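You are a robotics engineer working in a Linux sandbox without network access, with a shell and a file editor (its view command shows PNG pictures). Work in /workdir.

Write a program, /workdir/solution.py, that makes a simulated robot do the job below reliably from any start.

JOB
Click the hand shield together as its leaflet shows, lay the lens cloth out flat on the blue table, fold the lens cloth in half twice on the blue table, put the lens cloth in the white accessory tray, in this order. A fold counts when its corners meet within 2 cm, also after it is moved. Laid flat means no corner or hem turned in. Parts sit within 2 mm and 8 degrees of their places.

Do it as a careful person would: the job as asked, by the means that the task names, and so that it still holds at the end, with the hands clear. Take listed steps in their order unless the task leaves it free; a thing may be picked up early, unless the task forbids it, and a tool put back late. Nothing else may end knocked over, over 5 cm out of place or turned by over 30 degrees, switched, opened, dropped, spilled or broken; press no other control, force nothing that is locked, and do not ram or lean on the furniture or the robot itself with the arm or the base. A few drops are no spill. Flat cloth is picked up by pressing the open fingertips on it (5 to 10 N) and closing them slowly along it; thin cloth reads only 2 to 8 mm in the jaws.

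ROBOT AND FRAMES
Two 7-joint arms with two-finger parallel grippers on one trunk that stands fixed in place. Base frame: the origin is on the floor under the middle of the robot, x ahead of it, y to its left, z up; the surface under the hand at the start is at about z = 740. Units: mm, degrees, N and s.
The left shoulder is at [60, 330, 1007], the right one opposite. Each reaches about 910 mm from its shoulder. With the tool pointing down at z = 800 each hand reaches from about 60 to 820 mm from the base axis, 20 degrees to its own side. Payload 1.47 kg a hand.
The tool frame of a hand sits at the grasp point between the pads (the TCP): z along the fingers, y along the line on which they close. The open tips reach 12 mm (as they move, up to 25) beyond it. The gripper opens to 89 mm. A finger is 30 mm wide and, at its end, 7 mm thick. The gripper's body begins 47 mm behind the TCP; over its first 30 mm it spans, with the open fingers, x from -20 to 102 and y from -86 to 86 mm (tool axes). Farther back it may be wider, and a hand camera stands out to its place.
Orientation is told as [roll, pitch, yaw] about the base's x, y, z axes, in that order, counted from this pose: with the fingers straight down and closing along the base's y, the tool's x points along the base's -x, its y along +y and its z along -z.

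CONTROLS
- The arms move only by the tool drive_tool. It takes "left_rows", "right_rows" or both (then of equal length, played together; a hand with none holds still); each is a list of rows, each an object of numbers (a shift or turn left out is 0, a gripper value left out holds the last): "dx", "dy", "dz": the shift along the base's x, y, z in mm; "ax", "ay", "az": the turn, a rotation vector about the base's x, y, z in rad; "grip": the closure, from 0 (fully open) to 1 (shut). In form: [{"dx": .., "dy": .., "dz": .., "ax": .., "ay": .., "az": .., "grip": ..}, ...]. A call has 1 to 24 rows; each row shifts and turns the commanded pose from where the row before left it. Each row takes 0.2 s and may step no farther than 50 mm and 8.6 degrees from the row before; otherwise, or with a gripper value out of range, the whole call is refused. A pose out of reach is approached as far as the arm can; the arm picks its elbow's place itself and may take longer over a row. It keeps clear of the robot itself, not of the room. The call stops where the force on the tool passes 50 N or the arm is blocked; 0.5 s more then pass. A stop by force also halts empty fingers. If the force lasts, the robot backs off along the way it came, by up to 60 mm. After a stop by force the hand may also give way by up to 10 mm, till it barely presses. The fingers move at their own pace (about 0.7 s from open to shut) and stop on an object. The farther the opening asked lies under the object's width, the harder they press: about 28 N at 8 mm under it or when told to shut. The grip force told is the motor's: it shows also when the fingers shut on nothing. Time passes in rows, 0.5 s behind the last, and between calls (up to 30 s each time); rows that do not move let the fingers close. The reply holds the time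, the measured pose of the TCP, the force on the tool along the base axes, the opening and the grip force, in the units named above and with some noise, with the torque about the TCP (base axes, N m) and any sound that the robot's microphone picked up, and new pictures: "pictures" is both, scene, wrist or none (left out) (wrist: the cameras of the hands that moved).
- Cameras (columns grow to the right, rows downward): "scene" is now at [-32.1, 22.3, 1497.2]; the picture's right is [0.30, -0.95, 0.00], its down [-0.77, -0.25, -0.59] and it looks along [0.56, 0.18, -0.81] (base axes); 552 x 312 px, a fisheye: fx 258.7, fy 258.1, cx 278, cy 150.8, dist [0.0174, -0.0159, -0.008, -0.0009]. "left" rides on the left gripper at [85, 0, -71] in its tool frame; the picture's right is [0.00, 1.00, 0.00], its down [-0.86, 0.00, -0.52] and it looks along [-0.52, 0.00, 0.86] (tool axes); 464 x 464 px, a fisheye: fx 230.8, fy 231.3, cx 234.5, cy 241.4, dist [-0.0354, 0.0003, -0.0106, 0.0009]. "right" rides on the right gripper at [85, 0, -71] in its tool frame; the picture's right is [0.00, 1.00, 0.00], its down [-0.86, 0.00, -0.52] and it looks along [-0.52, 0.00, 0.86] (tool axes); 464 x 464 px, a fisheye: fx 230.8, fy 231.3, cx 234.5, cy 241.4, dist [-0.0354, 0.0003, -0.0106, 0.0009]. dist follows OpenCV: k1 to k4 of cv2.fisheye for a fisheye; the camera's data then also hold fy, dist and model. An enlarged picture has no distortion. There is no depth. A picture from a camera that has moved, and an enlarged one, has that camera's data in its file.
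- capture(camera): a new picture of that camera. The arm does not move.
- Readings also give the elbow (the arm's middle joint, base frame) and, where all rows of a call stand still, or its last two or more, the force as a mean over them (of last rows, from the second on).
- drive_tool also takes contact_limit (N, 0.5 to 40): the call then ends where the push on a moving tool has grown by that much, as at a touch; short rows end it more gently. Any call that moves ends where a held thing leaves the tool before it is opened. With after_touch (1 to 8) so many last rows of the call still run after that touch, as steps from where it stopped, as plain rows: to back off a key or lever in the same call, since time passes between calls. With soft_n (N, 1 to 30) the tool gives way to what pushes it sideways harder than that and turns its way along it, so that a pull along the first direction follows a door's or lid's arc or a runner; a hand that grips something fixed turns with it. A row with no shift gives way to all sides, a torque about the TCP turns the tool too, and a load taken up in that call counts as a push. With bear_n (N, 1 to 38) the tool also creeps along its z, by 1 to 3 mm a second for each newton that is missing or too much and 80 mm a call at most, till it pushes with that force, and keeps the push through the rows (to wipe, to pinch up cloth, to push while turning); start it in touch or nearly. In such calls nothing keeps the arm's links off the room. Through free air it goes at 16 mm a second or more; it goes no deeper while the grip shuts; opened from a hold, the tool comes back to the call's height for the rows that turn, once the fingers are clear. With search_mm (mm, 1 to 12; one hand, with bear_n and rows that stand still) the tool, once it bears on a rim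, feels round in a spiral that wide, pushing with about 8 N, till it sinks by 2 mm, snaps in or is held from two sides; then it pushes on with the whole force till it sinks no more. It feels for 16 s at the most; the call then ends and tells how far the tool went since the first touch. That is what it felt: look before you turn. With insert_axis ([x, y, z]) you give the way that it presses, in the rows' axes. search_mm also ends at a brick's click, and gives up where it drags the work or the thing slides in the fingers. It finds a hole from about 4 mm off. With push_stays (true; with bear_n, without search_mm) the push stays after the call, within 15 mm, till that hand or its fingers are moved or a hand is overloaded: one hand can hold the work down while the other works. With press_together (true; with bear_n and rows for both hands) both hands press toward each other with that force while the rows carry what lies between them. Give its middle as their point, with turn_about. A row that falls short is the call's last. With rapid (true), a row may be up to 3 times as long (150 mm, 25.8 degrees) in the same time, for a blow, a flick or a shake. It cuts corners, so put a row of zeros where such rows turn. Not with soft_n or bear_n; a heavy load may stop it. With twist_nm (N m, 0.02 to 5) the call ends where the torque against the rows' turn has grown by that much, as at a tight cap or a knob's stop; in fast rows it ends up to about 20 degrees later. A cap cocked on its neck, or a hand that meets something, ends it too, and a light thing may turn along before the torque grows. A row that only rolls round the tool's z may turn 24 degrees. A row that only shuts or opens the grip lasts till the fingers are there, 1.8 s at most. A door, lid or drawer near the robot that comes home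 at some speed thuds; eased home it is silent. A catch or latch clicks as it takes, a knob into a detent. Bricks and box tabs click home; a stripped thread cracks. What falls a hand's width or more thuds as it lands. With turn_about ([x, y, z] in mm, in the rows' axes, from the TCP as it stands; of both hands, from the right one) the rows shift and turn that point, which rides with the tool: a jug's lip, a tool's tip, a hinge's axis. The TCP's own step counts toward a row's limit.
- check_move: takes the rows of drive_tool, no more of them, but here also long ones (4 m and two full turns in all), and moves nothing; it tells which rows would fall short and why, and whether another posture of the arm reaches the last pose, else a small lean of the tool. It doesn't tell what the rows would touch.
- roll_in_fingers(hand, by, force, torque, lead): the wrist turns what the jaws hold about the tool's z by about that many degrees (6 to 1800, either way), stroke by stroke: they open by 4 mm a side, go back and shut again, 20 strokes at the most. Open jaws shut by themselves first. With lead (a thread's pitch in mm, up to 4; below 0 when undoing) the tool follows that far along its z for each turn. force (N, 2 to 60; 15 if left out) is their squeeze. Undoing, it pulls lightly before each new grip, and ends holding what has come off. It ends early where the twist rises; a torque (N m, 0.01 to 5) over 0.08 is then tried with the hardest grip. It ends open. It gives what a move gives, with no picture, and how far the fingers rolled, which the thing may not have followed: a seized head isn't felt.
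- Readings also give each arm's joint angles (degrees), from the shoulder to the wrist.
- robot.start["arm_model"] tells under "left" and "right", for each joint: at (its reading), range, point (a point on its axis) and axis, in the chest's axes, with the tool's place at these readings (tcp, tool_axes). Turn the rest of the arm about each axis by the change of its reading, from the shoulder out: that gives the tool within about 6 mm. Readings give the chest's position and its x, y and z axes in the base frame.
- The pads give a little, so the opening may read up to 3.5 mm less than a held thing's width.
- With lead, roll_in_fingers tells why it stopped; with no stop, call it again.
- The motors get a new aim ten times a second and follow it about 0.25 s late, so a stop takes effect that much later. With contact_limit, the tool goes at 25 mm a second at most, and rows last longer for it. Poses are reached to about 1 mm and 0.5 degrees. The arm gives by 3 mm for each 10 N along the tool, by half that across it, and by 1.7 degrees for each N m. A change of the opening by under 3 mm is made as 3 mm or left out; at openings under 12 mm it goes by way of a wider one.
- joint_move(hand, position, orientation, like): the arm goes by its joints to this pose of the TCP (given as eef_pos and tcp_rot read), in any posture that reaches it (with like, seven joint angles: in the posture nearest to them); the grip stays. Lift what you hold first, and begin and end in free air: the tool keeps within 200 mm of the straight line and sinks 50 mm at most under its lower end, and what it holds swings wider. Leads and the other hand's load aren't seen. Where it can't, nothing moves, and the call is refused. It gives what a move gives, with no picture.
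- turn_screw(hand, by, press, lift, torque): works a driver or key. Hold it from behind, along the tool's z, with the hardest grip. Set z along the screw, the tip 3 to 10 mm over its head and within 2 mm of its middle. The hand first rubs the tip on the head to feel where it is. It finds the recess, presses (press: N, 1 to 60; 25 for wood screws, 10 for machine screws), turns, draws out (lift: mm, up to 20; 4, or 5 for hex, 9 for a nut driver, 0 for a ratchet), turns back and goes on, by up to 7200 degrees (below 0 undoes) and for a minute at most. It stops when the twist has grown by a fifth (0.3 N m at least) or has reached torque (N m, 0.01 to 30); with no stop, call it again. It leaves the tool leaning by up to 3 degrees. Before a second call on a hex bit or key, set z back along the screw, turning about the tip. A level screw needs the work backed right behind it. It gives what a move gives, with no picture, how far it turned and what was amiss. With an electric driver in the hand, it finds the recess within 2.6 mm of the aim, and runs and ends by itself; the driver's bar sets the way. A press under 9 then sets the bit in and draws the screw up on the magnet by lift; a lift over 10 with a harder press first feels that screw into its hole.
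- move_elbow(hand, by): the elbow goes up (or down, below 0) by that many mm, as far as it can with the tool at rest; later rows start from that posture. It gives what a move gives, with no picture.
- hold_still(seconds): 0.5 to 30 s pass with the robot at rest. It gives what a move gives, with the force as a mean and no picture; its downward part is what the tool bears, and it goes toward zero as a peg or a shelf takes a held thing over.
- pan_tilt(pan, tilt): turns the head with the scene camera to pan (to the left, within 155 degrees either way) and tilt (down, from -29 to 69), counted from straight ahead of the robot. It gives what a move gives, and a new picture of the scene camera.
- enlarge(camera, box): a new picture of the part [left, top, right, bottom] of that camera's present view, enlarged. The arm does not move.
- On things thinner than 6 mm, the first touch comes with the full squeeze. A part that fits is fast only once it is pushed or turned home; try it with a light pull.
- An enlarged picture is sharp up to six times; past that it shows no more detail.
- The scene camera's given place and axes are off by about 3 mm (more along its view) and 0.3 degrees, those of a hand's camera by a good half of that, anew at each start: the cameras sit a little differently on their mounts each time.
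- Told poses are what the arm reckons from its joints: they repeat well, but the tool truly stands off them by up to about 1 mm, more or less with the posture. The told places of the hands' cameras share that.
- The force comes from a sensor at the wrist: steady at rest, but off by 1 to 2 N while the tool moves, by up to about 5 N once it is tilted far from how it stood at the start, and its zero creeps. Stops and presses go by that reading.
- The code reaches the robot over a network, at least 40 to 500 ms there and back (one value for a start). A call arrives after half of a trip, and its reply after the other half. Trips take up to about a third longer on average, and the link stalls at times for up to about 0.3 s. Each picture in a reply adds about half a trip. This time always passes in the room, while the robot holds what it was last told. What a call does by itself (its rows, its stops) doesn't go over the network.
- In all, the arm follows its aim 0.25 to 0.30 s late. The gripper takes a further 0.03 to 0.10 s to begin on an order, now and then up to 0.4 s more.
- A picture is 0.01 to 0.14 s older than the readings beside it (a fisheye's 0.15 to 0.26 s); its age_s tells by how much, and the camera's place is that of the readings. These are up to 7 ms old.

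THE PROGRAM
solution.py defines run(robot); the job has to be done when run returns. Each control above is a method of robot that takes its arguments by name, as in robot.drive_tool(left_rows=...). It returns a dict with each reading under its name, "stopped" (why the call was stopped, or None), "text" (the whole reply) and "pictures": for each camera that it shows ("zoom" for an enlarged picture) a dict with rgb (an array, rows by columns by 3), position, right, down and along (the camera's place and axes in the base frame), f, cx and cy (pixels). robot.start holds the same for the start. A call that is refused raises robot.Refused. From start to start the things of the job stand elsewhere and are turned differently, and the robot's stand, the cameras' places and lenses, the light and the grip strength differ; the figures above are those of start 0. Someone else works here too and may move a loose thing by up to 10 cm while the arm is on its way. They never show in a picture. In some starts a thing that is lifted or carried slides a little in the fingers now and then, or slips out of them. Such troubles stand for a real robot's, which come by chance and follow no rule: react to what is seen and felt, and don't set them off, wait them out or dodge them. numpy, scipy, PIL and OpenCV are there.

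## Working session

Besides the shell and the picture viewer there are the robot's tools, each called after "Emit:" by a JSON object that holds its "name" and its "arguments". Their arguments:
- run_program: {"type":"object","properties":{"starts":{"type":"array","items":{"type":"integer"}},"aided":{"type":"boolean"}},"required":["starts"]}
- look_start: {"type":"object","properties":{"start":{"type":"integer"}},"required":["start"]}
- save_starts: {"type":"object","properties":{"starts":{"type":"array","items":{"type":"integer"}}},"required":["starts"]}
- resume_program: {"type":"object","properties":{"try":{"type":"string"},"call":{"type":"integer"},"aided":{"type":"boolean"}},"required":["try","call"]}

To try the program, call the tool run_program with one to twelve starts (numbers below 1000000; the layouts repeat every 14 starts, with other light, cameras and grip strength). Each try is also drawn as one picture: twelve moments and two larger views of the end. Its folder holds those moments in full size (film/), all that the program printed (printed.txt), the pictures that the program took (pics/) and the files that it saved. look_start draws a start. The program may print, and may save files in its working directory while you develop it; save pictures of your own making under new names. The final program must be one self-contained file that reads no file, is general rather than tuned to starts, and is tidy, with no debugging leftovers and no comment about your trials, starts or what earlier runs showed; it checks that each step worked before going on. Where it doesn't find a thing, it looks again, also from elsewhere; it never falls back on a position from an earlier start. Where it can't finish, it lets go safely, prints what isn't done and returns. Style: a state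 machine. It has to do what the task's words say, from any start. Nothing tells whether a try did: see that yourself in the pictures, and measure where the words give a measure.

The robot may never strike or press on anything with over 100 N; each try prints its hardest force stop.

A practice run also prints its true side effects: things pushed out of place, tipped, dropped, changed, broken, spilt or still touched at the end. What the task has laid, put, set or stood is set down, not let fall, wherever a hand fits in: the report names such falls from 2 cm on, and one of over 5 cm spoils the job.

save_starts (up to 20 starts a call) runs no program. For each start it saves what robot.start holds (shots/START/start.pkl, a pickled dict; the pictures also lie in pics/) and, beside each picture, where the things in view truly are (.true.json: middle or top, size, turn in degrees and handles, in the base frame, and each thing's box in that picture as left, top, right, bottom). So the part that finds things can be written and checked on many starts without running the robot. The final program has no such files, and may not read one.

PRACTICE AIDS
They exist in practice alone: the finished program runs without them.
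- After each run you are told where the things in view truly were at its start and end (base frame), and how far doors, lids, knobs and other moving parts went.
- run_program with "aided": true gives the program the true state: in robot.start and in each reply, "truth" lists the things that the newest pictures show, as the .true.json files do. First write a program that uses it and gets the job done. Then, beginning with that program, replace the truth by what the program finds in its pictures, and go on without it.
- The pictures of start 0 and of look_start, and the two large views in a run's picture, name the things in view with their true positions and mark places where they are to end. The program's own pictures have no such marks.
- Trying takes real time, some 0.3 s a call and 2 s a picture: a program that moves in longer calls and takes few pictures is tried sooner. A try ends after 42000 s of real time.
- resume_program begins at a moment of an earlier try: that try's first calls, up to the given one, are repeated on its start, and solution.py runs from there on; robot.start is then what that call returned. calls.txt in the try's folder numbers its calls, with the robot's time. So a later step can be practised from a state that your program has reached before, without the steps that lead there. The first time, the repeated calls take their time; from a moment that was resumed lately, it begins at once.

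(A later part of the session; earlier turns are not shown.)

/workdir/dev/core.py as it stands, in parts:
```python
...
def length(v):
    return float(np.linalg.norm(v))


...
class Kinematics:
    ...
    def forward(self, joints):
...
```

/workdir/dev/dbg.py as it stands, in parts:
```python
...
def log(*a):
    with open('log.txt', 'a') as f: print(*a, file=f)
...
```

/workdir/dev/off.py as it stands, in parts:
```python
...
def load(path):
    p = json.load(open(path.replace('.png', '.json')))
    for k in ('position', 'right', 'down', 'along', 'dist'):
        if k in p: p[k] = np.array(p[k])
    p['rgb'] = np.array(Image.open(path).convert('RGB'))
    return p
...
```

```bash
cd /workdir/dev; cat e4.py; cat off.py ov.py mont.py chk.py; ls ../runs/011_start1; cat ../runs/011_start1/calls.txt | head -120
```

```text
def yellow(rgb):
    c = cv2.GaussianBlur(rgb, (3, 3), 0).astype(float)
    return (np.minimum(c[..., 0], c[..., 1] * 1.25) - c[..., 2] > 0.3 * c.max(2)) & (c[..., 1] > 0.68 * c[..., 0]) & (c[..., 0] > 40)
def overhead(rig, arm, xy, h=330, half=190, tag=''):
    az = bearing(np.asarray(xy[:2]) - arm.model.shoulder[:2])
    R = tool(180, 6, 0)
    arm.travel(at(xy, 740 + h) - R @ CAMERA_IN_TOOL + [20, 0, 0], R)
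    pic = rig.close_up(arm, square(xy, half, 740)); t = ct(rig.seen, tag)
    keep('over_%s' % tag, (pic, t))
    return pic, t
def cloth_exp(rig, opening, across, inset, bear):
    L, R = rig.left, rig.right
    t = ct(rig.robot.start); c = np.array(t['own_corners'][0]); m = np.array(t['centre'])
    side = frame([.55, .83, -.12], np.array([-.83, .55, 0]))
    if side[2, 0] < 0: side = side @ turn(UP, 180)
    R.travel([360, 60, 1035], side)
    pic, t = overhead(rig, L, m, tag='0')
    plan = Plan(pic, c, 30, 742, .5); mask = yellow(plan.rgb) & (np.hypot(plan.x - c[0], plan.y - c[1]) < 22)
    d = unit([plan.x[mask].mean() - c[0], plan.y[mask].mean() - c[1]])
    g = c[:2] + d * inset
    yaw = 180 + wrap(bearing(d) + (0 if across else 90) - 180, 180)
    log('corner', c, d, yaw)
    Rg = tool(yaw)
    L.travel(at(g, 850), Rg)
    L.move(at(g, 772), opening=opening)
    L.move(at(g, 750), contact_limit=6)
    rig.enlarge('left', [130, 200, 340, 380])
    rows = [dict(grip=grip_for(o), dx=.01) for o in np.linspace(opening, 0, 5)[1:]] + [{'dx': .01}] * 2
    L.drive(rows, **({'bear_n': 7} if bear else {}))
    rig.enlarge('left', [130, 200, 340, 380])
    L.drive(L.rows(at(g, 900)) + L.rows([500, 290, 1200]))
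    if L.opening < 0.3: log('missed'); rig.capture('scene'); ct(rig.seen); return
    for k in range(4):
        if k: L.move(axes=tool(yaw + (1 if yaw < 180 else -1) * 50 * k))
        pic = rig.close_up(R, np.r_[square([500, 290], 110, 1200), square([500, 290], 110, 760)]); keep('hang%d' % k, (pic, ct(rig.seen), L.position, L.axes))
    L.drive(L.rows([645, 320, 1130]) + L.rows([600, 320, 950]) + L.rows([420, 320, 785]))
    L.drive(L.rows(opening=30) + L.rows([420, 320, 860]))
    overhead(rig, L, [560, 320], tag='1')
def asm_exp(rig):
    S = rig.robot.start
    rig.capture('scene'); T = rig.seen['truth']
    shell = np.array(truth(rig.seen, 'hand shield')['centre'])
    W = shell[:2] + [45.5, 0]; K = shell[:2] + [-59.5, 0]
    arm = rig.left if shell[1] > 120 else rig.right
    other = rig.right if arm is rig.left else rig.left
    other.move([350, 450 * np.sign(other.model.shoulder[1]), 1050])
    yaw = 90 if arm is rig.left else -90
    Rg = tool(yaw)
    glasses = sorted([t['centre'] for t in T if 'glass' in t['name'] and 'retainer' not in t['name']])
    B = shell[:2] + [-120, -90]
    arm.travel(at(shell[:2] + [-34, -128], 880), Rg)
    B = shell[:2] + [105, -122]
    for o in (88, 75, 63, 51, 28, 0):
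        B = shell[:2] + [-90, -122]
        arm.move(at(B, 840), tool(yaw + 90 if yaw > 0 else yaw - 90) if False else Rg, opening=o)
        break
    for k, G in enumerate(glasses):
        arm.move(at(G, 840), Rg, opening=66)
        keep('glass%d' % k, rig.close_up(arm, square(G, 75, 760)))
        arm.move(at(G, 779))
        if k == 0:
            arm.move(at(G, 765), contact_limit=4); arm.move(at(G, 779))
        arm.move(opening=46)
        arm.drive(arm.rows(at(G, 830)) + arm.rows(at(W, 830)))
        keep('over%d' % k, (rig.close_up(arm, np.r_[square(W, 70, 770), square(W, 70, 810)]), arm.position, arm.axes))
        arm.move(at(W, 800))
        keep('near%d' % k, (rig.close_up(arm, np.r_[square(W, 70, 770)]), arm.position, arm.axes))
        arm.move(at(W, 770), contact_limit=6)
        rig.close_up(arm, square(W, 70, 770)); log([t for t in rig.seen['truth'] if 'glass' in t['name']])
        arm.move(opening=62)
        arm.move(at(W, 840))
        keep('after%d' % k, rig.close_up(arm, square(W, 75, 770))); log([t for t in rig.seen['truth'] if 'glass' in t['name']])
    t = [t for t in T if 'retainer' in t['name']][0]
    Rr = tool(yaw + wrap(t['yaw'] + 0 - yaw, 180))
    arm.move(at(t['centre'], 860), Rr, opening=70)
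    keep('ret', rig.close_up(arm, square(t['centre'], 80, 760)))
    arm.move(at(t['centre'], 779)); arm.move(opening=44)
    arm.drive(arm.rows(at(t['centre'], 840)) + arm.rows(at(W, 840), Rg) + arm.rows(at(W, 806)))
    keep('near3', (rig.close_up(arm, np.r_[square(W, 70, 770)]), arm.position, arm.axes))
    arm.move(at(W, 780), contact_limit=8)
    arm.move(at(W, 775), contact_limit=15)
    arm.move(at(W, 775), contact_limit=15)
    arm.move(opening=62); arm.move(at(W, 840))
    keep('after3', rig.close_up(arm, square(W, 75, 770)))
    t = [t for t in T if 'grip' in t['name']][0]; G = np.array(t['centre'][:2]) + [0, 33]
    arm.move(at(G, 870), Rg, opening=50)
    keep('grip', rig.close_up(arm, square(t['centre'], 80, 770)))
    arm.move(at(G, 797)); arm.move(opening=10)
    arm.move(at(G, 860))
    Rk = turn(UP, -90) @ Rg
    if not arm.passable(at(K, 860), Rk): log('not passable')
    arm.travel(at(K, 860), Rk); arm.move(at(K, 817))
    keep('near4', (rig.close_up(arm, np.r_[square(K, 70, 770)]), arm.position, arm.axes))
    arm.move(at(K, 790), contact_limit=8)
    arm.move(at(K, 785), contact_limit=15)
    arm.move(at(K, 785), contact_limit=15)
    arm.move(opening=50); arm.move(at(K, 880))
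    keep('after4', rig.close_up(arm, square(K, 110, 770)))
    B = shell[:2] + [-150, -130]
    arm.travel(at(B, 850), Rg)
    for o in (88, 75, 63, 51, 28, 0):
        arm.move(at(B, 785), opening=o); arm.move(at(B, 750), contact_limit=3); log('touch', o, arm.opening, arm.position[2], arm.force[2]); arm.move(at(B, 785))
def run(robot):
    rig = Rig(robot); k = which(robot); log(os.getcwd(), k)
    V = {1: (22, False, 24, True), 5: (22, True, 24, True), 8: (16, False, 20, False), 12: (16, True, 20, False), 4: (22, True, 22, False), 7: (22, False, 24, False), 11: (14, True, 15, True), 13: (28, True, 26, True)}
    if k in V: cloth_exp(rig, *V[k])
    else: asm_exp(rig)
import json, glob, sys, pickle
from PIL import Image
from core import *
def load(path):
    p = json.load(open(path.replace('.png', '.json')))
    for k in ('position', 'right', 'down', 'along', 'dist'):
        if k in p: p[k] = np.array(p[k])
    p['rgb'] = np.array(Image.open(path).convert('RGB'))
    return p
def grid(plan, every=10, ref=(0, 0)):
    im = plan.rgb.copy()
    for x in np.arange(math.ceil((plan.x.min() - ref[0]) / every) * every, plan.x.max() - ref[0], every):
        r = int(round((x + ref[0] - plan.origin[0]) / plan.step)); im[r, ::4] = (0, 255, 0); cv2.putText(im, str(int(x)), (0, r), 0, .35, (255, 255, 255))
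    for y in np.arange(math.ceil((plan.y.min() - ref[1]) / every) * every, plan.y.max() - ref[1], every):
        c = int(round((y + ref[1] - plan.origin[1]) / plan.step)); im[::4, c] = (0, 255, 0); cv2.putText(im, str(int(y)), (c, 10), 0, .35, (255, 255, 255))
    return im
def tile(ims, cols, out='/workdir/pics/m.png'):
    ims = [np.dstack([i] * 3) if i.ndim == 2 else i for i in ims]
    h = max(i.shape[0] for i in ims); w = max(i.shape[1] for i in ims)
    W = np.zeros((h * ((len(ims) + cols - 1) // cols), w * min(cols, len(ims)), 3), np.uint8)
    for k, i in enumerate(ims): W[k // cols * h:k // cols * h + i.shape[0], k % cols * w:k % cols * w + i.shape[1]] = i
    Image.fromarray(W).save(out)
import sys; sys.path.insert(0,'/workdir/dev')
from off import *
import re
# ov.py pattern cols size dirs...
pat,cols,size=sys.argv[1],int(sys.argv[2]),int(sys.argv[3]); ims=[]
for d in sys.argv[4:]:
    for f in sorted(glob.glob(f'/workdir/runs/{d}/over_*.pkl')):
        tag=f.split('over_')[1][:-4]
        if not re.search(pat,tag): continue
        pic,t,xy,half=pickle.load(open(f,'rb'))[:4]
        P=Plan(pic,xy,half+10,742,2*(half+10)/size); im=P.rgb[:size,:size].copy()
        if t:
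            for k,c in enumerate(t['own_corners']):
                q=P.cell(on_plane(pic,project(pic,np.array(c,float)),742)); cv2.circle(im,tuple(int(v) for v in q),3,(255,0,0),1)
        cv2.putText(im,d.split('start')[1]+':'+tag+(' %.2f'%t['lies_open'] if t else ''),(2,12),0,.42,(255,255,255))
        ims.append(im)
tile(ims,cols)
import sys
from PIL import Image, ImageDraw
def mont(files, out, cols=4, size=None, rot=0, label=True):
    ims=[Image.open(f).convert('RGB').rotate(rot) for f in files]
    if size: ims=[im.resize((size, int(size*im.height/im.width)), Image.LANCZOS) for im in ims]
    w=max(i.width for i in ims); h=max(i.height for i in ims)
    W=Image.new('RGB',(w*min(cols,len(ims)),h*((len(ims)+cols-1)//cols)))
    for i,im in enumerate(ims):
        if label: ImageDraw.Draw(im).text((3,3),'/'.join(files[i].replace('/pics','').split('/')[-2:]),fill=(255,0,255))
        W.paste(im,((i%cols)*w,(i//cols)*h))
    W.save(out)
if __name__=='__main__':
    out,cols,size,rot=sys.argv[1:5]
    mont(sys.argv[5:],out,int(cols),int(size),int(rot))
import sys,pickle; sys.path.insert(0,'/workdir')
import solution as S, numpy as np
class Rb: pass
for k,(x0,y0) in ((0,(320,322.5)),(1,(370,172.5)),(7,(370,122.5))):
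    r=Rb(); r.start=pickle.load(open(f'/workdir/shots/{k}/start.pkl','rb')); rig=S.Rig(r); C=S.Cloth(rig,x0,y0)
    for arm,yaw,pts in ((rig.left,180,[(0,90,400),(-75,50,380),(-75,50,110),(235,135,60),(335,290,230),(-70,370,280),(-70,370,100),(312,320,45),(340,300,300)]),(rig.right,C.ry,[(10,70,300),(-70,70,280),(-70,90,100),(312,22,45),(340,40,300),(325,42,282),(230,50,310),(-10,-160,250),(190,60,16),(60,60,118)])):
        out=[]
        for q in pts:
            P,R=S.reaching(arm,C.p(*q),yaw); j=arm.model.posture(P,R)
            out.append((round(np.degrees(np.arccos(-R[2,2]))), None if j is None else round(arm.model.margin(j))))
        print(k,arm.name,out)
calls.txt
film
film.png
log.txt
over_01_heap.pkl
over_02_tail.pkl
over_03_tail.pkl
over_04_tail.pkl
over_05_A.pkl
over_06_A.pkl
over_07_spread.pkl
over_08_D.pkl
over_09_spread.pkl
over_10_layR.pkl
over_11_layL.pkl
over_12_layL.pkl
over_13_flat.pkl
over_14_f1R.pkl
over_15_f1L.pkl
over_16_f1L.pkl
over_17_farleft.pkl
over_18_farright.pkl
over_19_fold1.pkl
over_20_fold2.pkl
over_21_carried.pkl
pics
printed.txt
solution.py
1 0.1 s capture
2 3.4 s joint_move
3 5.6 s drive_tool
4 8.1 s drive_tool
5 10.9 s drive_tool
6 10.9 s enlarge
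7 13.4 s drive_tool
8 15.3 s drive_tool
9 16.3 s drive_tool
10 17.9 s drive_tool
11 23.6 s drive_tool
12 24.9 s drive_tool
13 31.1 s drive_tool
14 32.5 s drive_tool
15 36.0 s joint_move
16 36.0 s enlarge
17 37.4 s drive_tool
18 37.5 s enlarge
19 38.7 s drive_tool
20 38.7 s enlarge
21 40.7 s drive_tool
22 40.8 s enlarge
23 42.2 s drive_tool
24 43.1 s drive_tool
25 44.5 s drive_tool
26 45.7 s drive_tool
27 46.4 s drive_tool
28 47.4 s drive_tool
29 47.5 s enlarge
30 49.4 s drive_tool
31 50.4 s drive_tool
32 56.0 s drive_tool
33 61.8 s drive_tool
34 62.5 s drive_tool
35 66.1 s drive_tool
36 68.4 s drive_tool
37 68.4 s capture
38 72.8 s drive_tool
39 74.5 s drive_tool
40 77.1 s drive_tool
41 77.1 s enlarge
42 79.4 s drive_tool
43 79.4 s enlarge
44 80.6 s drive_tool
45 81.6 s drive_tool
46 83.2 s drive_tool
47 84.5 s drive_tool
48 85.5 s drive_tool
49 89.3 s drive_tool
50 91.0 s drive_tool
51 91.1 s capture
52 96.4 s drive_tool
53 98.1 s drive_tool
54 100.5 s drive_tool
55 100.5 s enlarge
56 102.9 s drive_tool
57 104.5 s drive_tool
58 106.1 s drive_tool
59 106.1 s enlarge
60 107.5 s drive_tool
61 108.5 s drive_tool
62 109.8 s drive_tool
63 111.0 s drive_tool
64 111.8 s drive_tool
65 114.3 s drive_tool
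66 114.4 s enlarge
67 115.6 s drive_tool
68 116.6 s drive_tool
69 117.7 s drive_tool
70 123.5 s drive_tool
71 124.3 s drive_tool
72 125.4 s drive_tool
73 125.4 s enlarge
74 126.6 s drive_tool
75 127.6 s drive_tool
76 129.0 s drive_tool
77 134.9 s drive_tool
78 135.6 s drive_tool
79 138.6 s drive_tool
80 139.7 s drive_tool
81 142.1 s drive_tool
82 146.4 s drive_tool
83 147.4 s drive_tool
84 148.8 s drive_tool
85 149.9 s drive_tool
86 151.8 s drive_tool
87 153.8 s drive_tool
88 153.9 s enlarge
89 155.5 s drive_tool
90 157.3 s drive_tool
91 157.4 s enlarge
92 158.7 s drive_tool
93 159.7 s drive_tool
94 161.1 s drive_tool
95 162.2 s drive_tool
96 163.0 s drive_tool
97 164.9 s drive_tool
98 164.9 s enlarge
99 166.1 s drive_tool
100 167.1 s drive_tool
101 169.0 s drive_tool
102 174.8 s drive_tool
103 175.6 s drive_tool
104 176.5 s drive_tool
105 176.6 s enlarge
106 177.8 s drive_tool
107 178.8 s drive_tool
108 180.1 s drive_tool
109 185.9 s drive_tool
110 186.7 s drive_tool
111 189.6 s drive_tool
112 189.7 s enlarge
113 189.8 s enlarge
114 192.0 s drive_tool
115 192.0 s enlarge
116 192.1 s enlarge
117 195.6 s drive_tool
118 197.8 s drive_tool
119 199.7 s drive_tool
120 199.8 s enlarge
```

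View /workdir/start0/pics/000_scene.png

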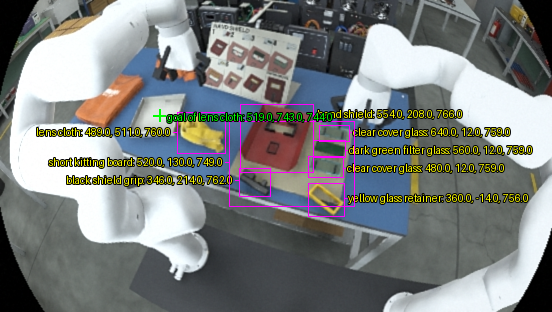

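```bash
cd /workdir/dev; python3 ov.py 'flat|fold1|fold2' 3 460 011_start1; grep -n "cloth\|flat?" ../runs/011_start1/log.txt | tail -22 | cut -c1-220; python3 -c "
import pickle
s=pickle.load(open('/workdir/shots/0/start.pkl','rb'))
import json
print(json.dumps(s['arm_model']['left']))
"; cat ../shots/0/pics/*scene*.true.json | head -c 2500
```

```text
45:   cloth hang [[250, 370, 810], [281, 221, 1004], [346, 373, 863], [280, 532, 1018]] 1028.0 0.22
49:   cloth spread [[485, 321, 741], [672, 177, 756], [563, 314, 741], [678, 528, 760]] 797.0 0.49
53:   cloth D [[485, 321, 741], [672, 177, 756], [563, 314, 741], [678, 528, 760]] 797.0 0.49
64:   cloth hang [[270, 486, 1025], [282, 236, 1003], [301, 247, 766], [350, 521, 781]] 1028.0 0.11
68:   cloth spread [[666, 447, 745], [670, 179, 757], [457, 200, 741], [506, 490, 749]] 796.0 0.79
73:   cloth layR [[665, 445, 746], [689, 166, 756], [457, 200, 741], [506, 490, 749]] 761.0 0.83
82:   cloth layL [[666, 444, 746], [673, 165, 756], [470, 193, 749], [502, 485, 748]] 762.0 0.79
91:   cloth layL [[660, 444, 746], [673, 166, 756], [469, 193, 749], [497, 484, 747]] 763.0 0.78
109:   cloth flat [[685, 487, 741], [669, 194, 742], [383, 219, 741], [395, 506, 749]] 749.0 0.97
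110:flat? 0.979 [282, 280, 288, 291] [108, 99, 94, 96]
113:   cloth f1R [[685, 487, 741], [669, 194, 742], [383, 219, 741], [395, 506, 749]] 749.0 0.97
122:   cloth f1L [[685, 487, 741], [663, 191, 741], [391, 214, 750], [391, 502, 747]] 763.0 0.94
131:   cloth f1L [[673, 493, 741], [662, 196, 742], [391, 214, 750], [382, 498, 747]] 763.0 0.92
140:   cloth farleft [[542, 507, 741], [551, 211, 742], [395, 205, 855], [408, 491, 870]] 870.0 0.5
142:   cloth farright [[542, 507, 741], [551, 211, 742], [395, 205, 855], [408, 491, 870]] 870.0 0.5
145:   cloth before release [[541, 507, 741], [551, 212, 742], [527, 210, 750], [531, 499, 767]] 768.0 0.42
149:   cloth fold1 [[541, 507, 741], [551, 211, 742], [524, 223, 743], [519, 479, 778]] 778.0 0.44
159:   cloth apex [[463, 436, 741], [549, 217, 743], [523, 234, 743], [522, 363, 882]] 882.0 0.3
161:   cloth before release [[494, 376, 752], [549, 217, 742], [545, 227, 744], [526, 221, 788]] 788.0 0.23
164:   cloth fold2 [[494, 375, 752], [549, 217, 741], [545, 228, 743], [531, 192, 750]] 774.0 0.24
174:   cloth carried [[477, 515, 759], [616, 315, 741], [571, 466, 744], [517, 420, 890]] 947.0 0.22
179:   cloth carried [[450, 442, 741], [669, 312, 741], [563, 427, 743], [590, 347, 744]] 780.0 0.3
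{"at": [-38.34, -20.48, 19.22, 117.68, 6.6, 81.79, 158.71], "range": [[-175.0, 175.0], [-116.0, 118.0], [-175.0, 175.0], [-3.0, 181.0], [-175.0, 175.0], [-95.0, 178.0], [-175.0, 175.0]], "point": [[60.0, 330.0, 0.0], [60.0, 330.0, 0.0], [-20.4, 266.4, 274.5], [26.7, 281.7, 291.8], [356.3, 399.9, 319.2], [356.3, 399.9, 319.2], [427.1, 427.5, 222.2]], "axis": [[0.0, 0.0, -1.0], [-0.6204, 0.7843, 0.0], [0.2744, 0.2171, -0.9368], [-0.3439, 0.9319, 0.1152], [-0.9227, -0.3582, 0.1425], [-0.3616, 0.9323, 0.0015], [0.0002, -0.0015, 1.0]], "slides": [false, false, false, false, false, false, false], "tcp": [427.1, 427.7, 72.4], "tool_axes": [[-1.0, 0.0016, 0.0002], [0.0016, 1.0, 0.0015], [-0.0002, 0.0015, -1.0]]}
{"time_s": 0.0, "things": [{"name": "clear cover glass", "centre": [640.0, 12.0, 759.0], "size": [108.0, 51.0, 3.0], "yaw": -90.0, "tilt": 0, "foot_top_z": [758.0, 761.0], "box": [319, 125, 349, 141]}, {"name": "dark green filter glass", "centre": [560.0, 12.0, 759.0], "size": [108.0, 51.0, 3.0], "yaw": -90.0, "tilt": 0, "foot_top_z": [758.0, 761.0], "box": [313, 140, 345, 157]}, {"name": "clear cover glass", "centre": [480.0, 12.0, 759.0], "size": [108.0, 51.0, 3.0], "yaw": -90.0, "tilt": 0, "foot_top_z": [758.0, 761.0], "box": [308, 156, 343, 177]}, {"name": "yellow glass retainer", "centre": [360.0, -14.0, 756.0], "size": [108.0, 51.0, 12.0], "yaw": 65.0, "tilt": 0, "foot_top_z": [750.0, 762.0], "box": [308, 183, 344, 216]}, {"name": "black shield grip", "centre": [346.0, 214.0, 762.0], "size": [28.0, 110.0, 42.0], "yaw": 180.0, "tilt": 104, "foot_top_z": [740.0, 784.0], "box": [239, 168, 270, 196]}, {"name": "lens cloth", "centre": [489.0, 511.0, 760.0], "corners": [[539.0, 602.0, 745.0], [486.0, 614.0, 741.0], [427.0, 400.0, 741.0], [517.0, 412.0, 753.0]], "top_z":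 798.0, "own_corners": [[486.0, 614.0, 741.0], [547.0, 531.0, 741.0], [427.0, 400.0, 741.0], [446.0, 423.0, 780.0]], "lies_open": 0.22, "box": [177, 112, 225, 153]}, {"name": "blue table", "top": [670.0, 490.0, 740.0], "size": [1580.0, 700.0], "yaw": -90.0}, {"name": "white accessory tray", "top": [519.0, 743.0, 744.0], "size": [210.0, 210.0], "yaw": -71.0}, {"name": "short kitting board", "centre": [520.0, 130.0, 749.0], "size": [385.0, 330.0, 18.0], "yaw": -90.0, "tilt": 0, "foot_top_z": [740.0, 758.0], "box": [229, 121, 354, 206]}, {"name": "hand shield", "centre": [554.0, 208.0, 766.0], "size": [204.0, 257.0, 32.0], "yaw": -90.0, "tilt": 0, "foot_top_z": [750.0, 782.0], "box": [240, 104, 313, 172]}]}
```

View /workdir/pics/m.png

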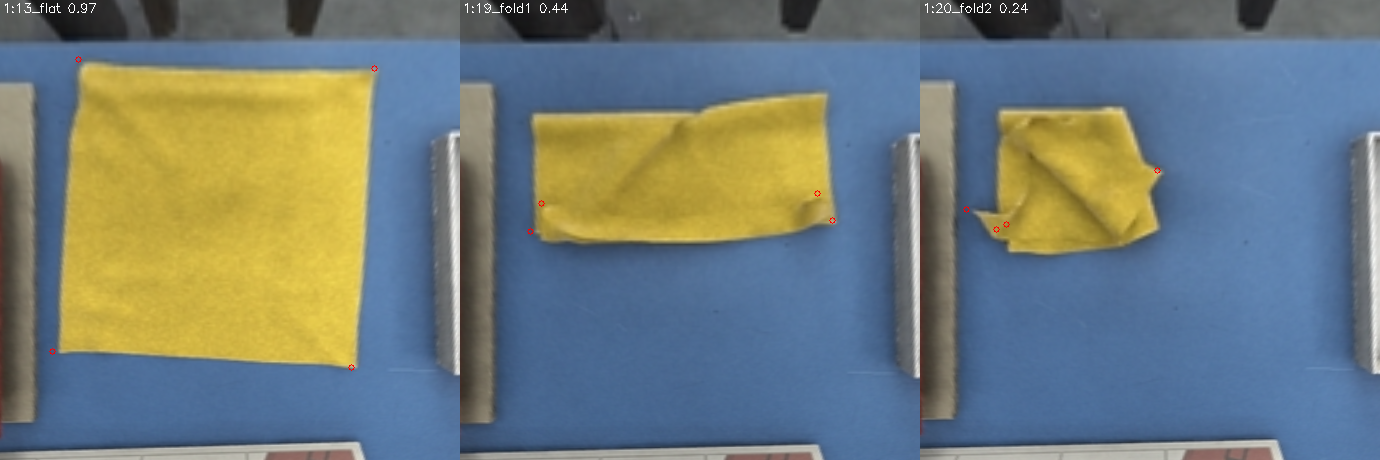

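```bash
cd /workdir/runs; for d in 009_* 010_* 011_*; do echo -n "$d: "; grep -h "^GRIP" $d/log.txt | awk '{printf "%s%s:%s/%s ", substr($2,1,1), $4, $5, $6}'; echo; done; grep -l "fold1" 011_*/log.txt 009_*/log.txt 010_*/log.txt; cat 011_start1/printed.txt | head; grep -n -A12 "cloth fold1" 011_start1/log.txt | cut -c1-200
```

```text
009_start0: 
009_start1: 
009_start10: 
009_start11: 
009_start2: 
009_start3: 
009_start4: 
009_start5: 
009_start6: 
009_start7: 
009_start8: 
009_start9: 
010_start6: 
011_start0: l40:2.9/4.7 r32.0:3.2/4.2 l32.0:0.0/21.8 
011_start1: l40:2.1/19.1 r32.0:0.8/21.2 r37.0:2.1/12.8 l32.0:2.1/20.3 r32.0:2.1/22.8 l32.0:0.0/5.2 l37.0:2.1/8.3 r32.0:2.1/26.3 l32.0:0.0/10.5 l37.0:2.1/9.9 l40:2.1/26.4 l44:2.5/23.5 
011_start10: l40:2.3/13.8 r32.0:2.1/11.8 l32.0:0.0/22.9 l37.0:0.0/22.7 
011_start11: l40:2.9/27.7 r32.0:1.6/27.5 l32.0:1.9/27.6 r32.0:1.9/28.0 l32.0:0.3/0.0 l37.0:1.9/28.1 r32.0:1.9/10.0 l32.0:1.9/27.6 l40:2.6/3.8 l44:0.0/20.9 
011_start2: l40:2.8/4.3 
011_start3: l40:3.0/27.7 r32.0:1.5/27.9 l32.0:1.9/27.8 l32.0:2.2/3.6 l40:2.2/5.2 r32.0:2.2/3.5 l32.0:1.9/28.2 r32.0:1.5/27.6 l32.0:0.0/22.2 l37.0:1.9/27.9 r32.0:1.9/28.1 l32.0:0.0/22.4 l37.0:1.9/4.4 l40:5.2/4.3 l44:1.9/8.5 
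011_start4: l40:2.8/28.1 r32.0:0.0/3.8 r37.0:1.6/21.6 l32.0:0.0/0.0 l37.0:2.0/28.4 r32.0:0.0/13.0 r37.0:0.0/3.2 r42.0:2.0/21.1 l32.0:0.0/8.9 l37.0:0.0/0.1 l42.0:1.6/19.9 r32.0:1.6/27.9 l32.0:0.0/9.6 l37.0:1.6/22.0 l40:2.4/16.8 l70:4.0/17.2 
011_start5: l40:2.8/6.7 r32.0:1.7/28.3 l32.0:1.7/27.0 r32.0:2.0/27.5 l32.0:2.0/4.6 r32.0:2.0/27.8 l32.0:2.0/27.6 l40:2.0/28.0 l44:2.5/27.5 
011_start6: l40:2.3/28.2 r32.0:2.3/28.1 l32.0:2.1/27.7 r32.0:2.1/27.3 l32.0:2.3/4.2 r32.0:3.2/3.0 l32.0:2.3/4.2 
011_start7: l40:2.4/23.9 r32.0:2.0/9.1 l32.0:2.0/10.1 l32.0:2.0/10.5 l40:2.0/15.7 r32.0:1.5/10.0 l32.0:0.0/19.3 l37.0:0.0/0.0 l42.0:2.0/27.5 l32.0:1.1/22.3 
011_start8: l40:1.5/27.8 r32.0:2.5/2.9 l32.0:0.0/23.0 l37.0:0.0/22.2 l42.0:0.0/22.7 l40:2.1/3.6 r32.0:2.1/28.0 l32.0:1.1/28.0 r32.0:0.0/22.7 r37.0:0.0/20.6 r42.0:0.0/23.3 
011_start9: l40:2.3/5.8 r32.0:2.3/4.4 l32.0:0.0/22.5 l37.0:0.0/23.1 l42.0:0.0/23.2 l40:0.0/22.9 
011_start1/log.txt
011_start11/log.txt
011_start3/log.txt
011_start4/log.txt
011_start5/log.txt
149:   cloth fold1 [[541, 507, 741], [551, 211, 742], [524, 223, 743], [519, 479, 778]] 778.0 0.44
150-t201.4 l [480.4,469.9,847.0] [0.1,-0.1,-177.0] F[-0.1,0.4,0.1] T[-0.06,-0.01,0.01] w40.5/0.0 J[-21,5,3,132,0,42,-15]  
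151-pinch left [482. 469.] yaw 183 mode 1
152-t202.5 l [480.5,469.3,768.9] [0.0,0.0,-177.0] F[-0.1,0.2,0.8] T[-0.02,-0.02,0.0] w40.5/0.1 J[-21,15,2,134,-1,29,-14]  
153-t203.5 l [481.4,469.7,765.7] [-0.1,0.1,-177.0] F[-1.3,0.0,6.3] T[-0.01,0.04,0.02] w40.9/1.4 J[-21,16,2,134,-1,29,-14]  
154-t205.1 l [482.6,470.8,766.7] [-0.4,0.5,-176.6] F[-0.1,1.7,6.6] T[-0.01,0.04,0.0] w6.1/0.6 J[-21,16,2,134,-1,28,-13]  
155-t206.3 l [482.4,469.8,766.2] [-0.1,0.2,-177.1] F[0.0,0.4,6.9] T[-0.04,0.0,0.01] w2.1/26.7 J[-21,16,2,134,-1,29,-14]  
156-t207.0 l [479.9,469.5,776.2] [0.0,-0.2,-177.1] F[-0.1,0.2,0.2] T[-0.02,0.0,0.01] w2.1/26.4 J[-21,14,2,134,-1,31,-14]  
157-GRIP left 1 40 2.1 26.4
158-t209.0 l [485.8,350.8,877.5] [0.0,-0.2,-177.0] F[0.2,0.5,0.0] T[-0.06,0.03,0.01] w2.1/26.5 J[-12,-1,9,133,0,47,0]  
159-   cloth apex [[463, 436, 741], [549, 217, 743], [523, 234, 743], [522, 363, 882]] 882.0 0.3
160-t211.6 l [491.7,233.3,783.8] [0.1,-0.2,-177.0] F[-0.3,0.4,0.2] T[-0.04,-0.04,0.01] w2.1/26.5 J[-2,14,14,134,-6,32,20]  
161-   cloth before release [[494, 376, 752], [549, 217, 742], [545, 227, 744], [526, 221, 788]] 788.0 0.23
```

```bash
cd /workdir/dev; python3 ov.py 'fold1|fold2' 4 400 011_start3 011_start4 011_start5 011_start11; grep -h "cloth fold1\|cloth apex\|cloth fold2" ../runs/011_start{3,4,5,11}/log.txt
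```

```text
   cloth fold1 [[489, 641, 741], [464, 632, 761], [468, 358, 747], [503, 363, 752]] 767.0 0.38
   cloth apex [[471, 520, 832], [459, 498, 839], [464, 367, 744], [504, 370, 753]] 878.0 0.21
   cloth fold2 [[458, 417, 753], [449, 313, 761], [448, 361, 742], [507, 365, 741]] 773.0 0.22
   cloth fold1 [[489, 487, 743], [552, 508, 741], [521, 223, 741], [497, 226, 743]] 772.0 0.37
   cloth apex [[462, 368, 876], [441, 421, 753], [519, 228, 741], [498, 234, 752]] 885.0 0.24
   cloth fold2 [[437, 215, 745], [427, 358, 746], [521, 226, 741], [502, 229, 743]] 782.0 0.21
   cloth fold1 [[570, 502, 741], [570, 213, 741], [542, 218, 755], [549, 493, 743]] 763.0 0.43
   cloth apex [[572, 369, 743], [567, 223, 741], [539, 237, 756], [544, 367, 870]] 873.0 0.26
   cloth fold2 [[571, 339, 753], [568, 219, 741], [547, 221, 742], [536, 196, 764]] 784.0 0.23
   cloth fold1 [[551, 458, 741], [536, 455, 747], [530, 171, 744], [569, 168, 741]] 758.0 0.43
   cloth apex [[576, 329, 750], [525, 322, 845], [529, 184, 743], [570, 174, 741]] 869.0 0.28
   cloth fold2 [[571, 293, 761], [539, 192, 773], [521, 190, 744], [570, 173, 741]] 779.0 0.23
```

View /workdir/pics/m.png

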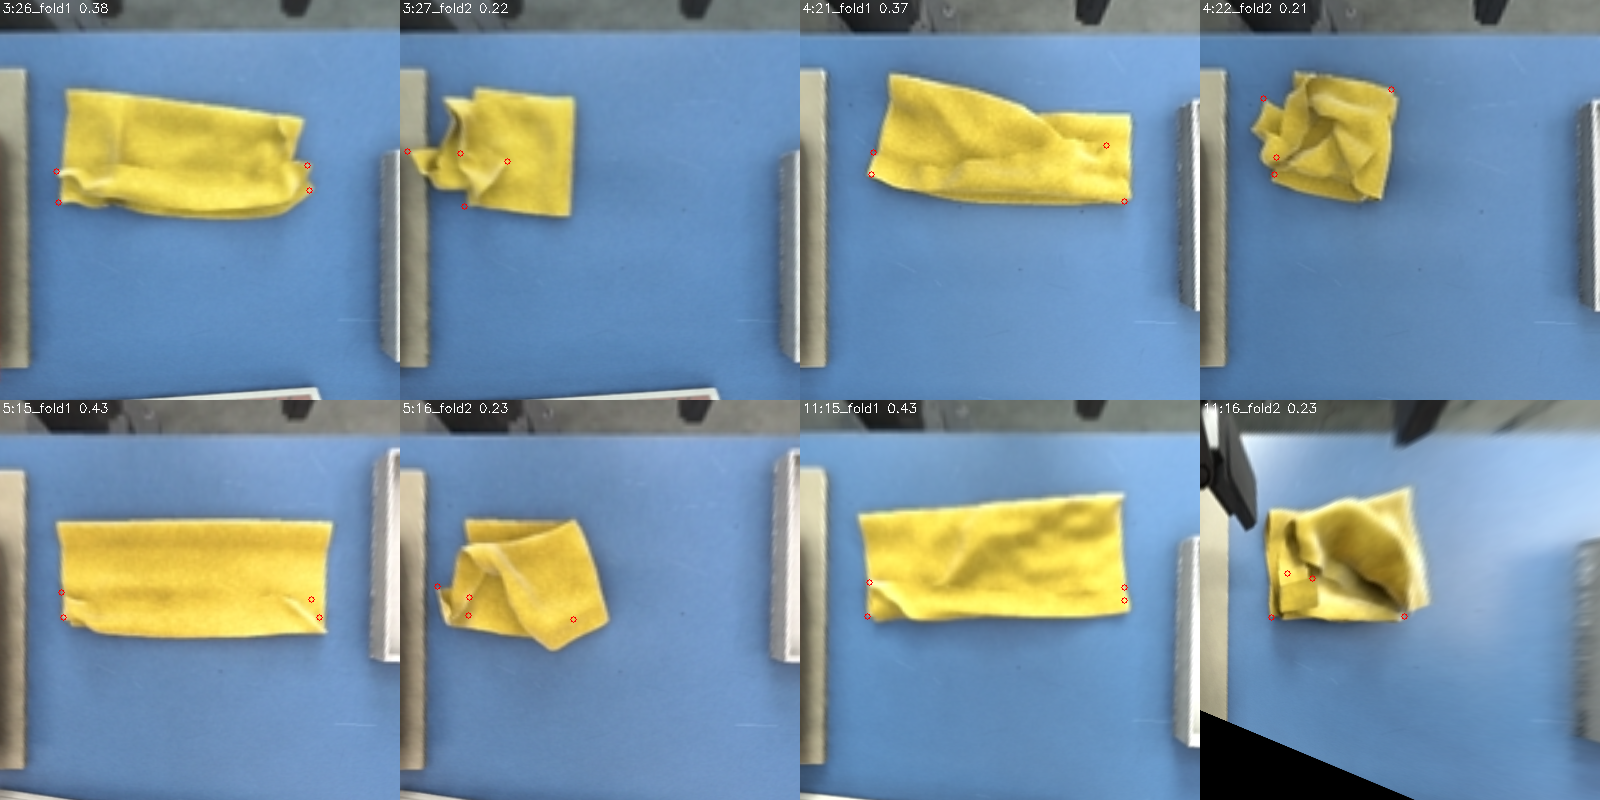

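```bash
cd /workdir/runs; for d in 011_start2 011_start5 011_start11; do echo == $d; grep -B5 -A2 "^GRIP.* [0-9]\.[0-9]$" $d/log.txt | sed 's/ J\[[-0-9,]*\]//g; s/ T\[[-0-9.,]*\]//g' | cut -c1-170 | head -26; done
```

```text
== 011_start2
t15.5 l [446.1,347.2,774.2] [0.3,-0.3,179.9] F[0.0,-0.1,0.6] w40.0/0.0 stopped in row 3 (left hand): the force on the tool passed its limit a stops so far: 1, the hardest
t16.5 l [446.2,347.0,773.9] [0.6,-0.2,179.8] F[-3.5,-0.4,7.8] w40.3/1.2  stops so far: 1, the hardest at 50 N
t22.3 l [447.3,347.1,767.6] [0.1,0.1,179.9] F[0.1,0.5,6.9] w2.8/4.3  stops so far: 1, the hardest at 50 N
t23.3 l [446.8,347.0,768.0] [0.1,-0.3,179.9] F[0.9,0.3,2.7] w2.8/4.3  stops so far: 1, the hardest at 50 N
t24.1 l [445.3,347.0,780.7] [0.2,-0.4,180.0] F[0.2,-0.2,-0.1] w2.8/4.3  stops so far: 1, the hardest at 50 N
GRIP left 2 40 2.8 4.3
t30.3 l [396.9,410.6,823.5] [0.1,-0.1,180.0] F[0.0,-0.3,0.2] w2.8/4.0  stops so far: 1, the hardest at 50 N
t31.7 l [555.1,457.6,823.6] [0.1,-0.3,180.0] F[0.6,0.0,0.3] w2.8/4.0  stops so far: 1, the hardest at 50 N
== 011_start5
t15.9 l [534.9,260.7,771.3] [0.0,0.2,-180.0] F[0.3,-0.4,0.3] w40.0/0.0  
t17.1 l [535.4,259.7,767.1] [0.0,0.4,-179.9] F[-0.2,0.2,3.4] w40.0/0.5  
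t23.1 l [536.5,259.4,767.8] [0.2,0.5,-180.0] F[-0.5,-1.0,6.7] w2.8/7.2  
t24.4 l [535.5,259.8,768.2] [0.2,0.2,180.0] F[1.0,-0.7,2.9] w2.8/6.6  
t26.2 l [534.5,260.1,780.3] [0.2,0.0,-180.0] F[0.1,-0.5,-0.4] w2.8/6.7  
GRIP left 2 40 2.8 6.7
t32.0 l [448.6,261.4,823.2] [-0.3,-0.2,-179.9] F[-0.2,-0.6,-0.3] w2.8/6.7  
t33.8 l [605.1,307.3,822.9] [-0.3,-0.2,-179.9] F[0.0,-0.5,-0.2] w2.8/6.5  
--
t121.9 l [507.5,476.7,771.0] [-0.5,0.1,-134.7] F[0.3,-0.5,0.1] w31.9/0.0  
t123.2 l [507.7,476.8,766.3] [-0.4,0.1,-134.7] F[0.6,-0.3,1.7] w31.9/0.2  
t129.2 l [508.9,477.4,766.0] [-0.3,0.4,-134.8] F[0.8,-1.1,6.9] w2.5/4.1  
t130.4 l [507.8,477.3,766.1] [-0.2,0.5,-134.8] F[0.8,-0.6,2.5] w2.0/4.0  
t131.4 l [507.3,477.1,778.9] [-0.5,0.3,-134.8] F[0.9,-0.5,0.0] w2.0/4.6  
GRIP left 2 32.0 2.0 4.6
t134.2 l [599.8,471.6,1074.0] [-0.2,-0.3,-134.9] F[0.5,-3.3,0.1] w2.5/4.5 r [589.5,212.8,1069.0] [6.7,30.0,-121.2] F[-0.7,3.1,-0.1] w2.0/27.8  
t135.5 l [599.9,474.4,1074.5] [0.0,-0.4,-134.9] F[0.4,-1.6,0.1] w2.0/4.1 r [588.7,214.1,1069.4] [6.7,30.0,-121.3] F[-0.9,1.4,0.1] w2.0/28.0 stopped in row 2 (left hand): 
== 011_start11
t94.8 l [525.0,401.7,771.3] [0.1,0.1,100.0] F[-0.2,0.2,0.2] w31.7/0.0  stops so far: 1, the hardest at 52 N
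t95.9 l [524.4,401.7,765.4] [0.1,0.1,100.0] F[0.2,0.6,0.4] w31.7/0.1  stops so far: 1, the hardest at 52 N
t101.8 l [525.9,401.3,764.9] [-0.3,0.2,100.1] F[-0.4,0.6,6.4] w0.6/1.6  stops so far: 1, the hardest at 52 N
t102.8 l [524.5,401.3,765.0] [-0.4,0.2,100.0] F[0.5,-0.3,2.4] w0.3/0.2  stops so far: 1, the hardest at 52 N
t103.7 l [523.2,401.6,777.4] [0.0,0.1,100.1] F[0.3,0.4,0.0] w0.3/0.0  stops so far: 1, the hardest at 52 N
GRIP left 2 32.0 0.3 0.0
t104.7 l [522.3,392.6,848.7] [0.2,-0.2,100.2] F[-0.2,0.3,-0.1] w37.1/0.0  stops so far: 1, the hardest at 52 N
   cloth layL [[659, 366, 747], [504, 419, 741], [465, 131, 752], [726, 109, 760]] 772.0 0.74
--
t173.4 l [499.3,423.6,770.5] [0.1,-0.2,-178.1] F[0.2,0.2,-0.1] w40.0/0.1  stops so far: 1, the hardest at 52 N
t174.4 l [499.3,423.5,765.4] [0.0,-0.1,-178.0] F[-0.3,-0.4,2.4] w40.0/0.0  stops so far: 1, the hardest at 52 N
t180.3 l [501.0,424.5,765.4] [-0.2,0.4,-177.8] F[-0.3,0.5,6.9] w2.6/4.3  stops so far: 1, the hardest at 52 N
t181.3 l [499.9,424.1,765.6] [-0.1,-0.2,-177.8] F[0.7,0.3,2.5] w2.6/4.0  stops so far: 1, the hardest at 52 N
t182.1 l [498.9,423.9,778.7] [-0.1,-0.2,-177.8] F[0.3,0.1,0.1] w2.6/3.8  stops so far: 1, the hardest at 52 N
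GRIP left 2 40 2.6 3.8
t184.2 l [504.0,302.4,879.2] [-0.1,0.0,-178.3] F[0.0,0.2,0.0] w2.6/4.3  stops so far: 1, the hardest at 52 N
   cloth apex [[576, 329, 750], [525, 322, 845], [529, 184, 743], [570, 174, 741]] 869.0 0.28
```

```bash
cd /workdir/dev; cat > clear.py <<'EOF'
import sys, pickle, re, glob
sys.path.insert(0,'/workdir/dev')
from core import *
def spheres(model, joints):
    p, r, pts, ax = model.forward(np.array(joints))
    out = []
    def cap(a, b, rad, name):
        for s in np.linspace(0, 1, max(2, int(length(b - a) / 25) + 1)): out.append((*(a + s * (b - a)), rad, name))
    cap(pts[1], pts[2], 58, 0); cap(pts[2], pts[3], 60, 1)
    cap(pts[3] - 40 * ax[3], pts[3] + 40 * ax[3], 55, 1)
    u = ax[4] * np.sign((pts[4] - pts[3]) @ ax[4]); k = pts[4] - 342.5 * u
    cap(pts[3], k + 60 * u, 55, 2); cap(k + 60 * u, pts[4], 48, 2)
    cap(pts[4] - 30 * ax[5], pts[4] + 30 * ax[5], 48, 3)
    z = r[:, 2]
    cap(pts[6] - 110 * z, pts[6] + 60 * z, 45, 4)
    for x in (0, 40, 82):
        for y in ((-66, -33, 0, 33, 66) if x == 0 else (-15, 15)):
            out.append((*(p + r @ [x, y, -67]), 20, 5)); out.append((*(p + r @ [x, y, -90]), 20, 5))
    cap(p - 40 * z, p + 10 * z, 16, 6)
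    return np.array(out)
def gap(ml, jl, mr, jr):
    a, b = spheres(ml, jl), spheres(mr, jr)
    d = np.linalg.norm(a[:, None, :3] - b[None, :, :3], axis=2) - a[:, None, 3] - b[None, :, 3]
    i, j = np.unravel_index(np.argmin(d), d.shape)
    return round(d[i, j]), int(a[i, 4]), int(b[j, 4])
class Rb: pass
def rig_for(k, cls=Rig):
    r = Rb(); r.start = pickle.load(open(f'/workdir/shots/{k}/start.pkl', 'rb')); return cls(r)
if __name__ == '__main__':
    for d in sys.argv[1:]:
        k = int(d.split('start')[1]); rig = rig_for(k % 14); J = {'l': rig.left.joints, 'r': rig.right.joints}; lo = []
        for line in open(f'/workdir/runs/{d}/log.txt'):
            m = re.findall(r' ([lr]) \[.*?J\[([-0-9,]*)\]', line)
            for h, j in m: J[h] = np.radians([int(v) for v in j.split(',')])
            if m:
                g = gap(rig.left.model, J['l'], rig.right.model, J['r'])
                flag = 'BLOCK' if 'blocked' in line else 'FORCE' if 'passed its limit' in line else 'SHORT' if 'reach' in line or 'robot itself' in line else ''
                if g[0] < 25 or flag: lo.append((line.split()[0], g, flag))
        print(d, lo[:8])
EOF
python3 clear.py $(cd ../runs; ls -d 011_* 009_*); grep -h "blocked\|reach" ../runs/011_*/log.txt | sed 's/.*J\[[-0-9,]*\]//' | cut -c1-250 | sort | uniq -c | sort -rn | head
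```

```text
009_start0 []
009_start1 []
009_start10 []
009_start11 []
009_start2 []
009_start3 [('t53.0', (169, 5, 6), 'BLOCK')]
009_start4 []
009_start5 []
009_start6 [('t50.5', (168, 5, 6), 'BLOCK')]
009_start7 []
009_start8 []
009_start9 []
011_start0 [('t66.0', (55, 0, 3), 'BLOCK'), ('t75.3', (-34, 4, 5), 'SHORT'), ('t79.5', (-31, 4, 5), ''), ('t80.5', (-20, 5, 5), '')]
011_start1 []
011_start10 [('t65.2', (52, 0, 3), 'BLOCK'), ('t73.7', (-6, 4, 5), ''), ('t75.2', (-24, 4, 5), 'SHORT'), ('t76.3', (-39, 4, 5), ''), ('t77.6', (-38, 4, 5), ''), ('t79.0', (-38, 4, 5), ''), ('t80.1', (-27, 4, 5), ''), ('t82.0', (-41, 4, 5), 'SHORT')]
011_start11 [('t33.8', (-28, 3, 4), 'SHORT'), ('t35.2', (-25, 4, 5), ''), ('t36.3', (-18, 4, 5), ''), ('t38.3', (-21, 4, 5), ''), ('t39.4', (-21, 4, 5), ''), ('t40.2', (-15, 4, 5), ''), ('t43.2', (-27, 4, 5), 'FORCE'), ('t52.5', (17, 5, 5), '')]
011_start2 [('t15.5', (248, 3, 5), 'FORCE')]
011_start3 [('t66.2', (22, 5, 5), ''), ('t67.3', (21, 5, 5), ''), ('t73.3', (21, 5, 5), ''), ('t74.6', (24, 5, 5), ''), ('t318.5', (-46, 2, 5), ''), ('t320.9', (-58, 2, 5), 'SHORT'), ('t325.6', (16, 3, 5), '')]
011_start4 [('t31.9', (-6, 2, 4), ''), ('t34.1', (24, 3, 4), ''), ('t35.1', (24, 3, 4), ''), ('t36.5', (24, 3, 4), ''), ('t44.0', (22, 3, 4), ''), ('t45.1', (-4, 2, 4), ''), ('t59.4', (16, 5, 5), '')]
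011_start5 []
011_start6 [('t61.9', (17, 5, 5), ''), ('t63.0', (17, 5, 5), ''), ('t65.4', (9, 5, 5), ''), ('t66.2', (18, 5, 5), '')]
011_start7 [('t40.6', (-18, 2, 4), 'SHORT'), ('t42.3', (-16, 2, 4), ''), ('t43.4', (-2, 2, 4), ''), ('t44.9', (-11, 2, 4), ''), ('t50.7', (-7, 2, 4), ''), ('t51.7', (-7, 2, 4), ''), ('t56.6', (12, 5, 5), ''), ('t155.6', (19, 2, 4), '')]
011_start8 [('t64.9', (-24, 5, 5), ''), ('t66.4', (-25, 5, 5), 'FORCE'), ('t67.5', (-18, 5, 5), ''), ('t68.7', (-30, 5, 5), ''), ('t70.6', (-22, 5, 5), ''), ('t71.5', (-20, 5, 4), ''), ('t72.9', (-8, 5, 4), ''), ('t74.4', (-32, 5, 5), '')]
011_start9 [('t73.8', (-24, 5, 5), ''), ('t75.5', (-22, 5, 5), ''), ('t78.7', (-22, 5, 5), ''), ('t79.7', (-26, 5, 5), ''), ('t81.4', (-28, 5, 5), ''), ('t83.1', (-21, 5, 5), ''), ('t84.3', (-18, 5, 5), ''), ('t86.1', (-13, 5, 5), '')]
      2  stopped in row 7 (left hand): the arm was blocked (arm near the other  stops so far: 1
      1 t84.5  left hand out of reach, approached as far as the arm can: row 1 (row 1: the arm would meet the robot's body; short by 0.0 mm and 0.0 degrees) | stops so far: 1
      1 t83.5  left hand out of reach, approached as far as the arm can: row 1 (row 1: the arm would meet the other arm; short by 34.0 mm and 1.0 degrees) | stops so far: 1
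      1 t76.6  left hand out of reach, approached as far as the arm can: row 1 (row 1: the arm would meet the other arm; short by 41.0 mm and 4.0 degrees) | stops so far: 1
      1 t200.7  left hand out of reach, approached as far as the arm can: row 1 (row 1: the arm would meet the other arm; short by 5.0 mm and 8.0 degrees) | stops so far: 1, the hardest at 52 N
      1 t199.5  left hand out of reach, approached as far as the arm can: row 1 (row 1: the arm would meet the other arm; short by 6.0 mm and 8.0 degrees) | stops so far: 1, the hardest at 52 N
      1 t198.6  left hand out of reach, approached as far as the arm can: row 1 (row 1: the arm would meet the other arm; short by 14.0 mm and 0.0 degrees) | stops so far: 1, the hardest at 52 N
      1 t194.3  left hand out of reach, approached as far as the arm can: row 1 (row 1: the arm would meet the other arm; short by 12.0 mm and 7.0 degrees) | stops so far: 1, the hardest at 52 N
      1  stopped in row 3 (left hand): the arm was blocked (hand on the other a stops so far: 2, the hardest at 75 N
      1   right hand out of reach, approached as far as the arm can: row 4 (row 4: the arm would meet the other arm; short by 41.0 mm and 7.0 degrees)
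```

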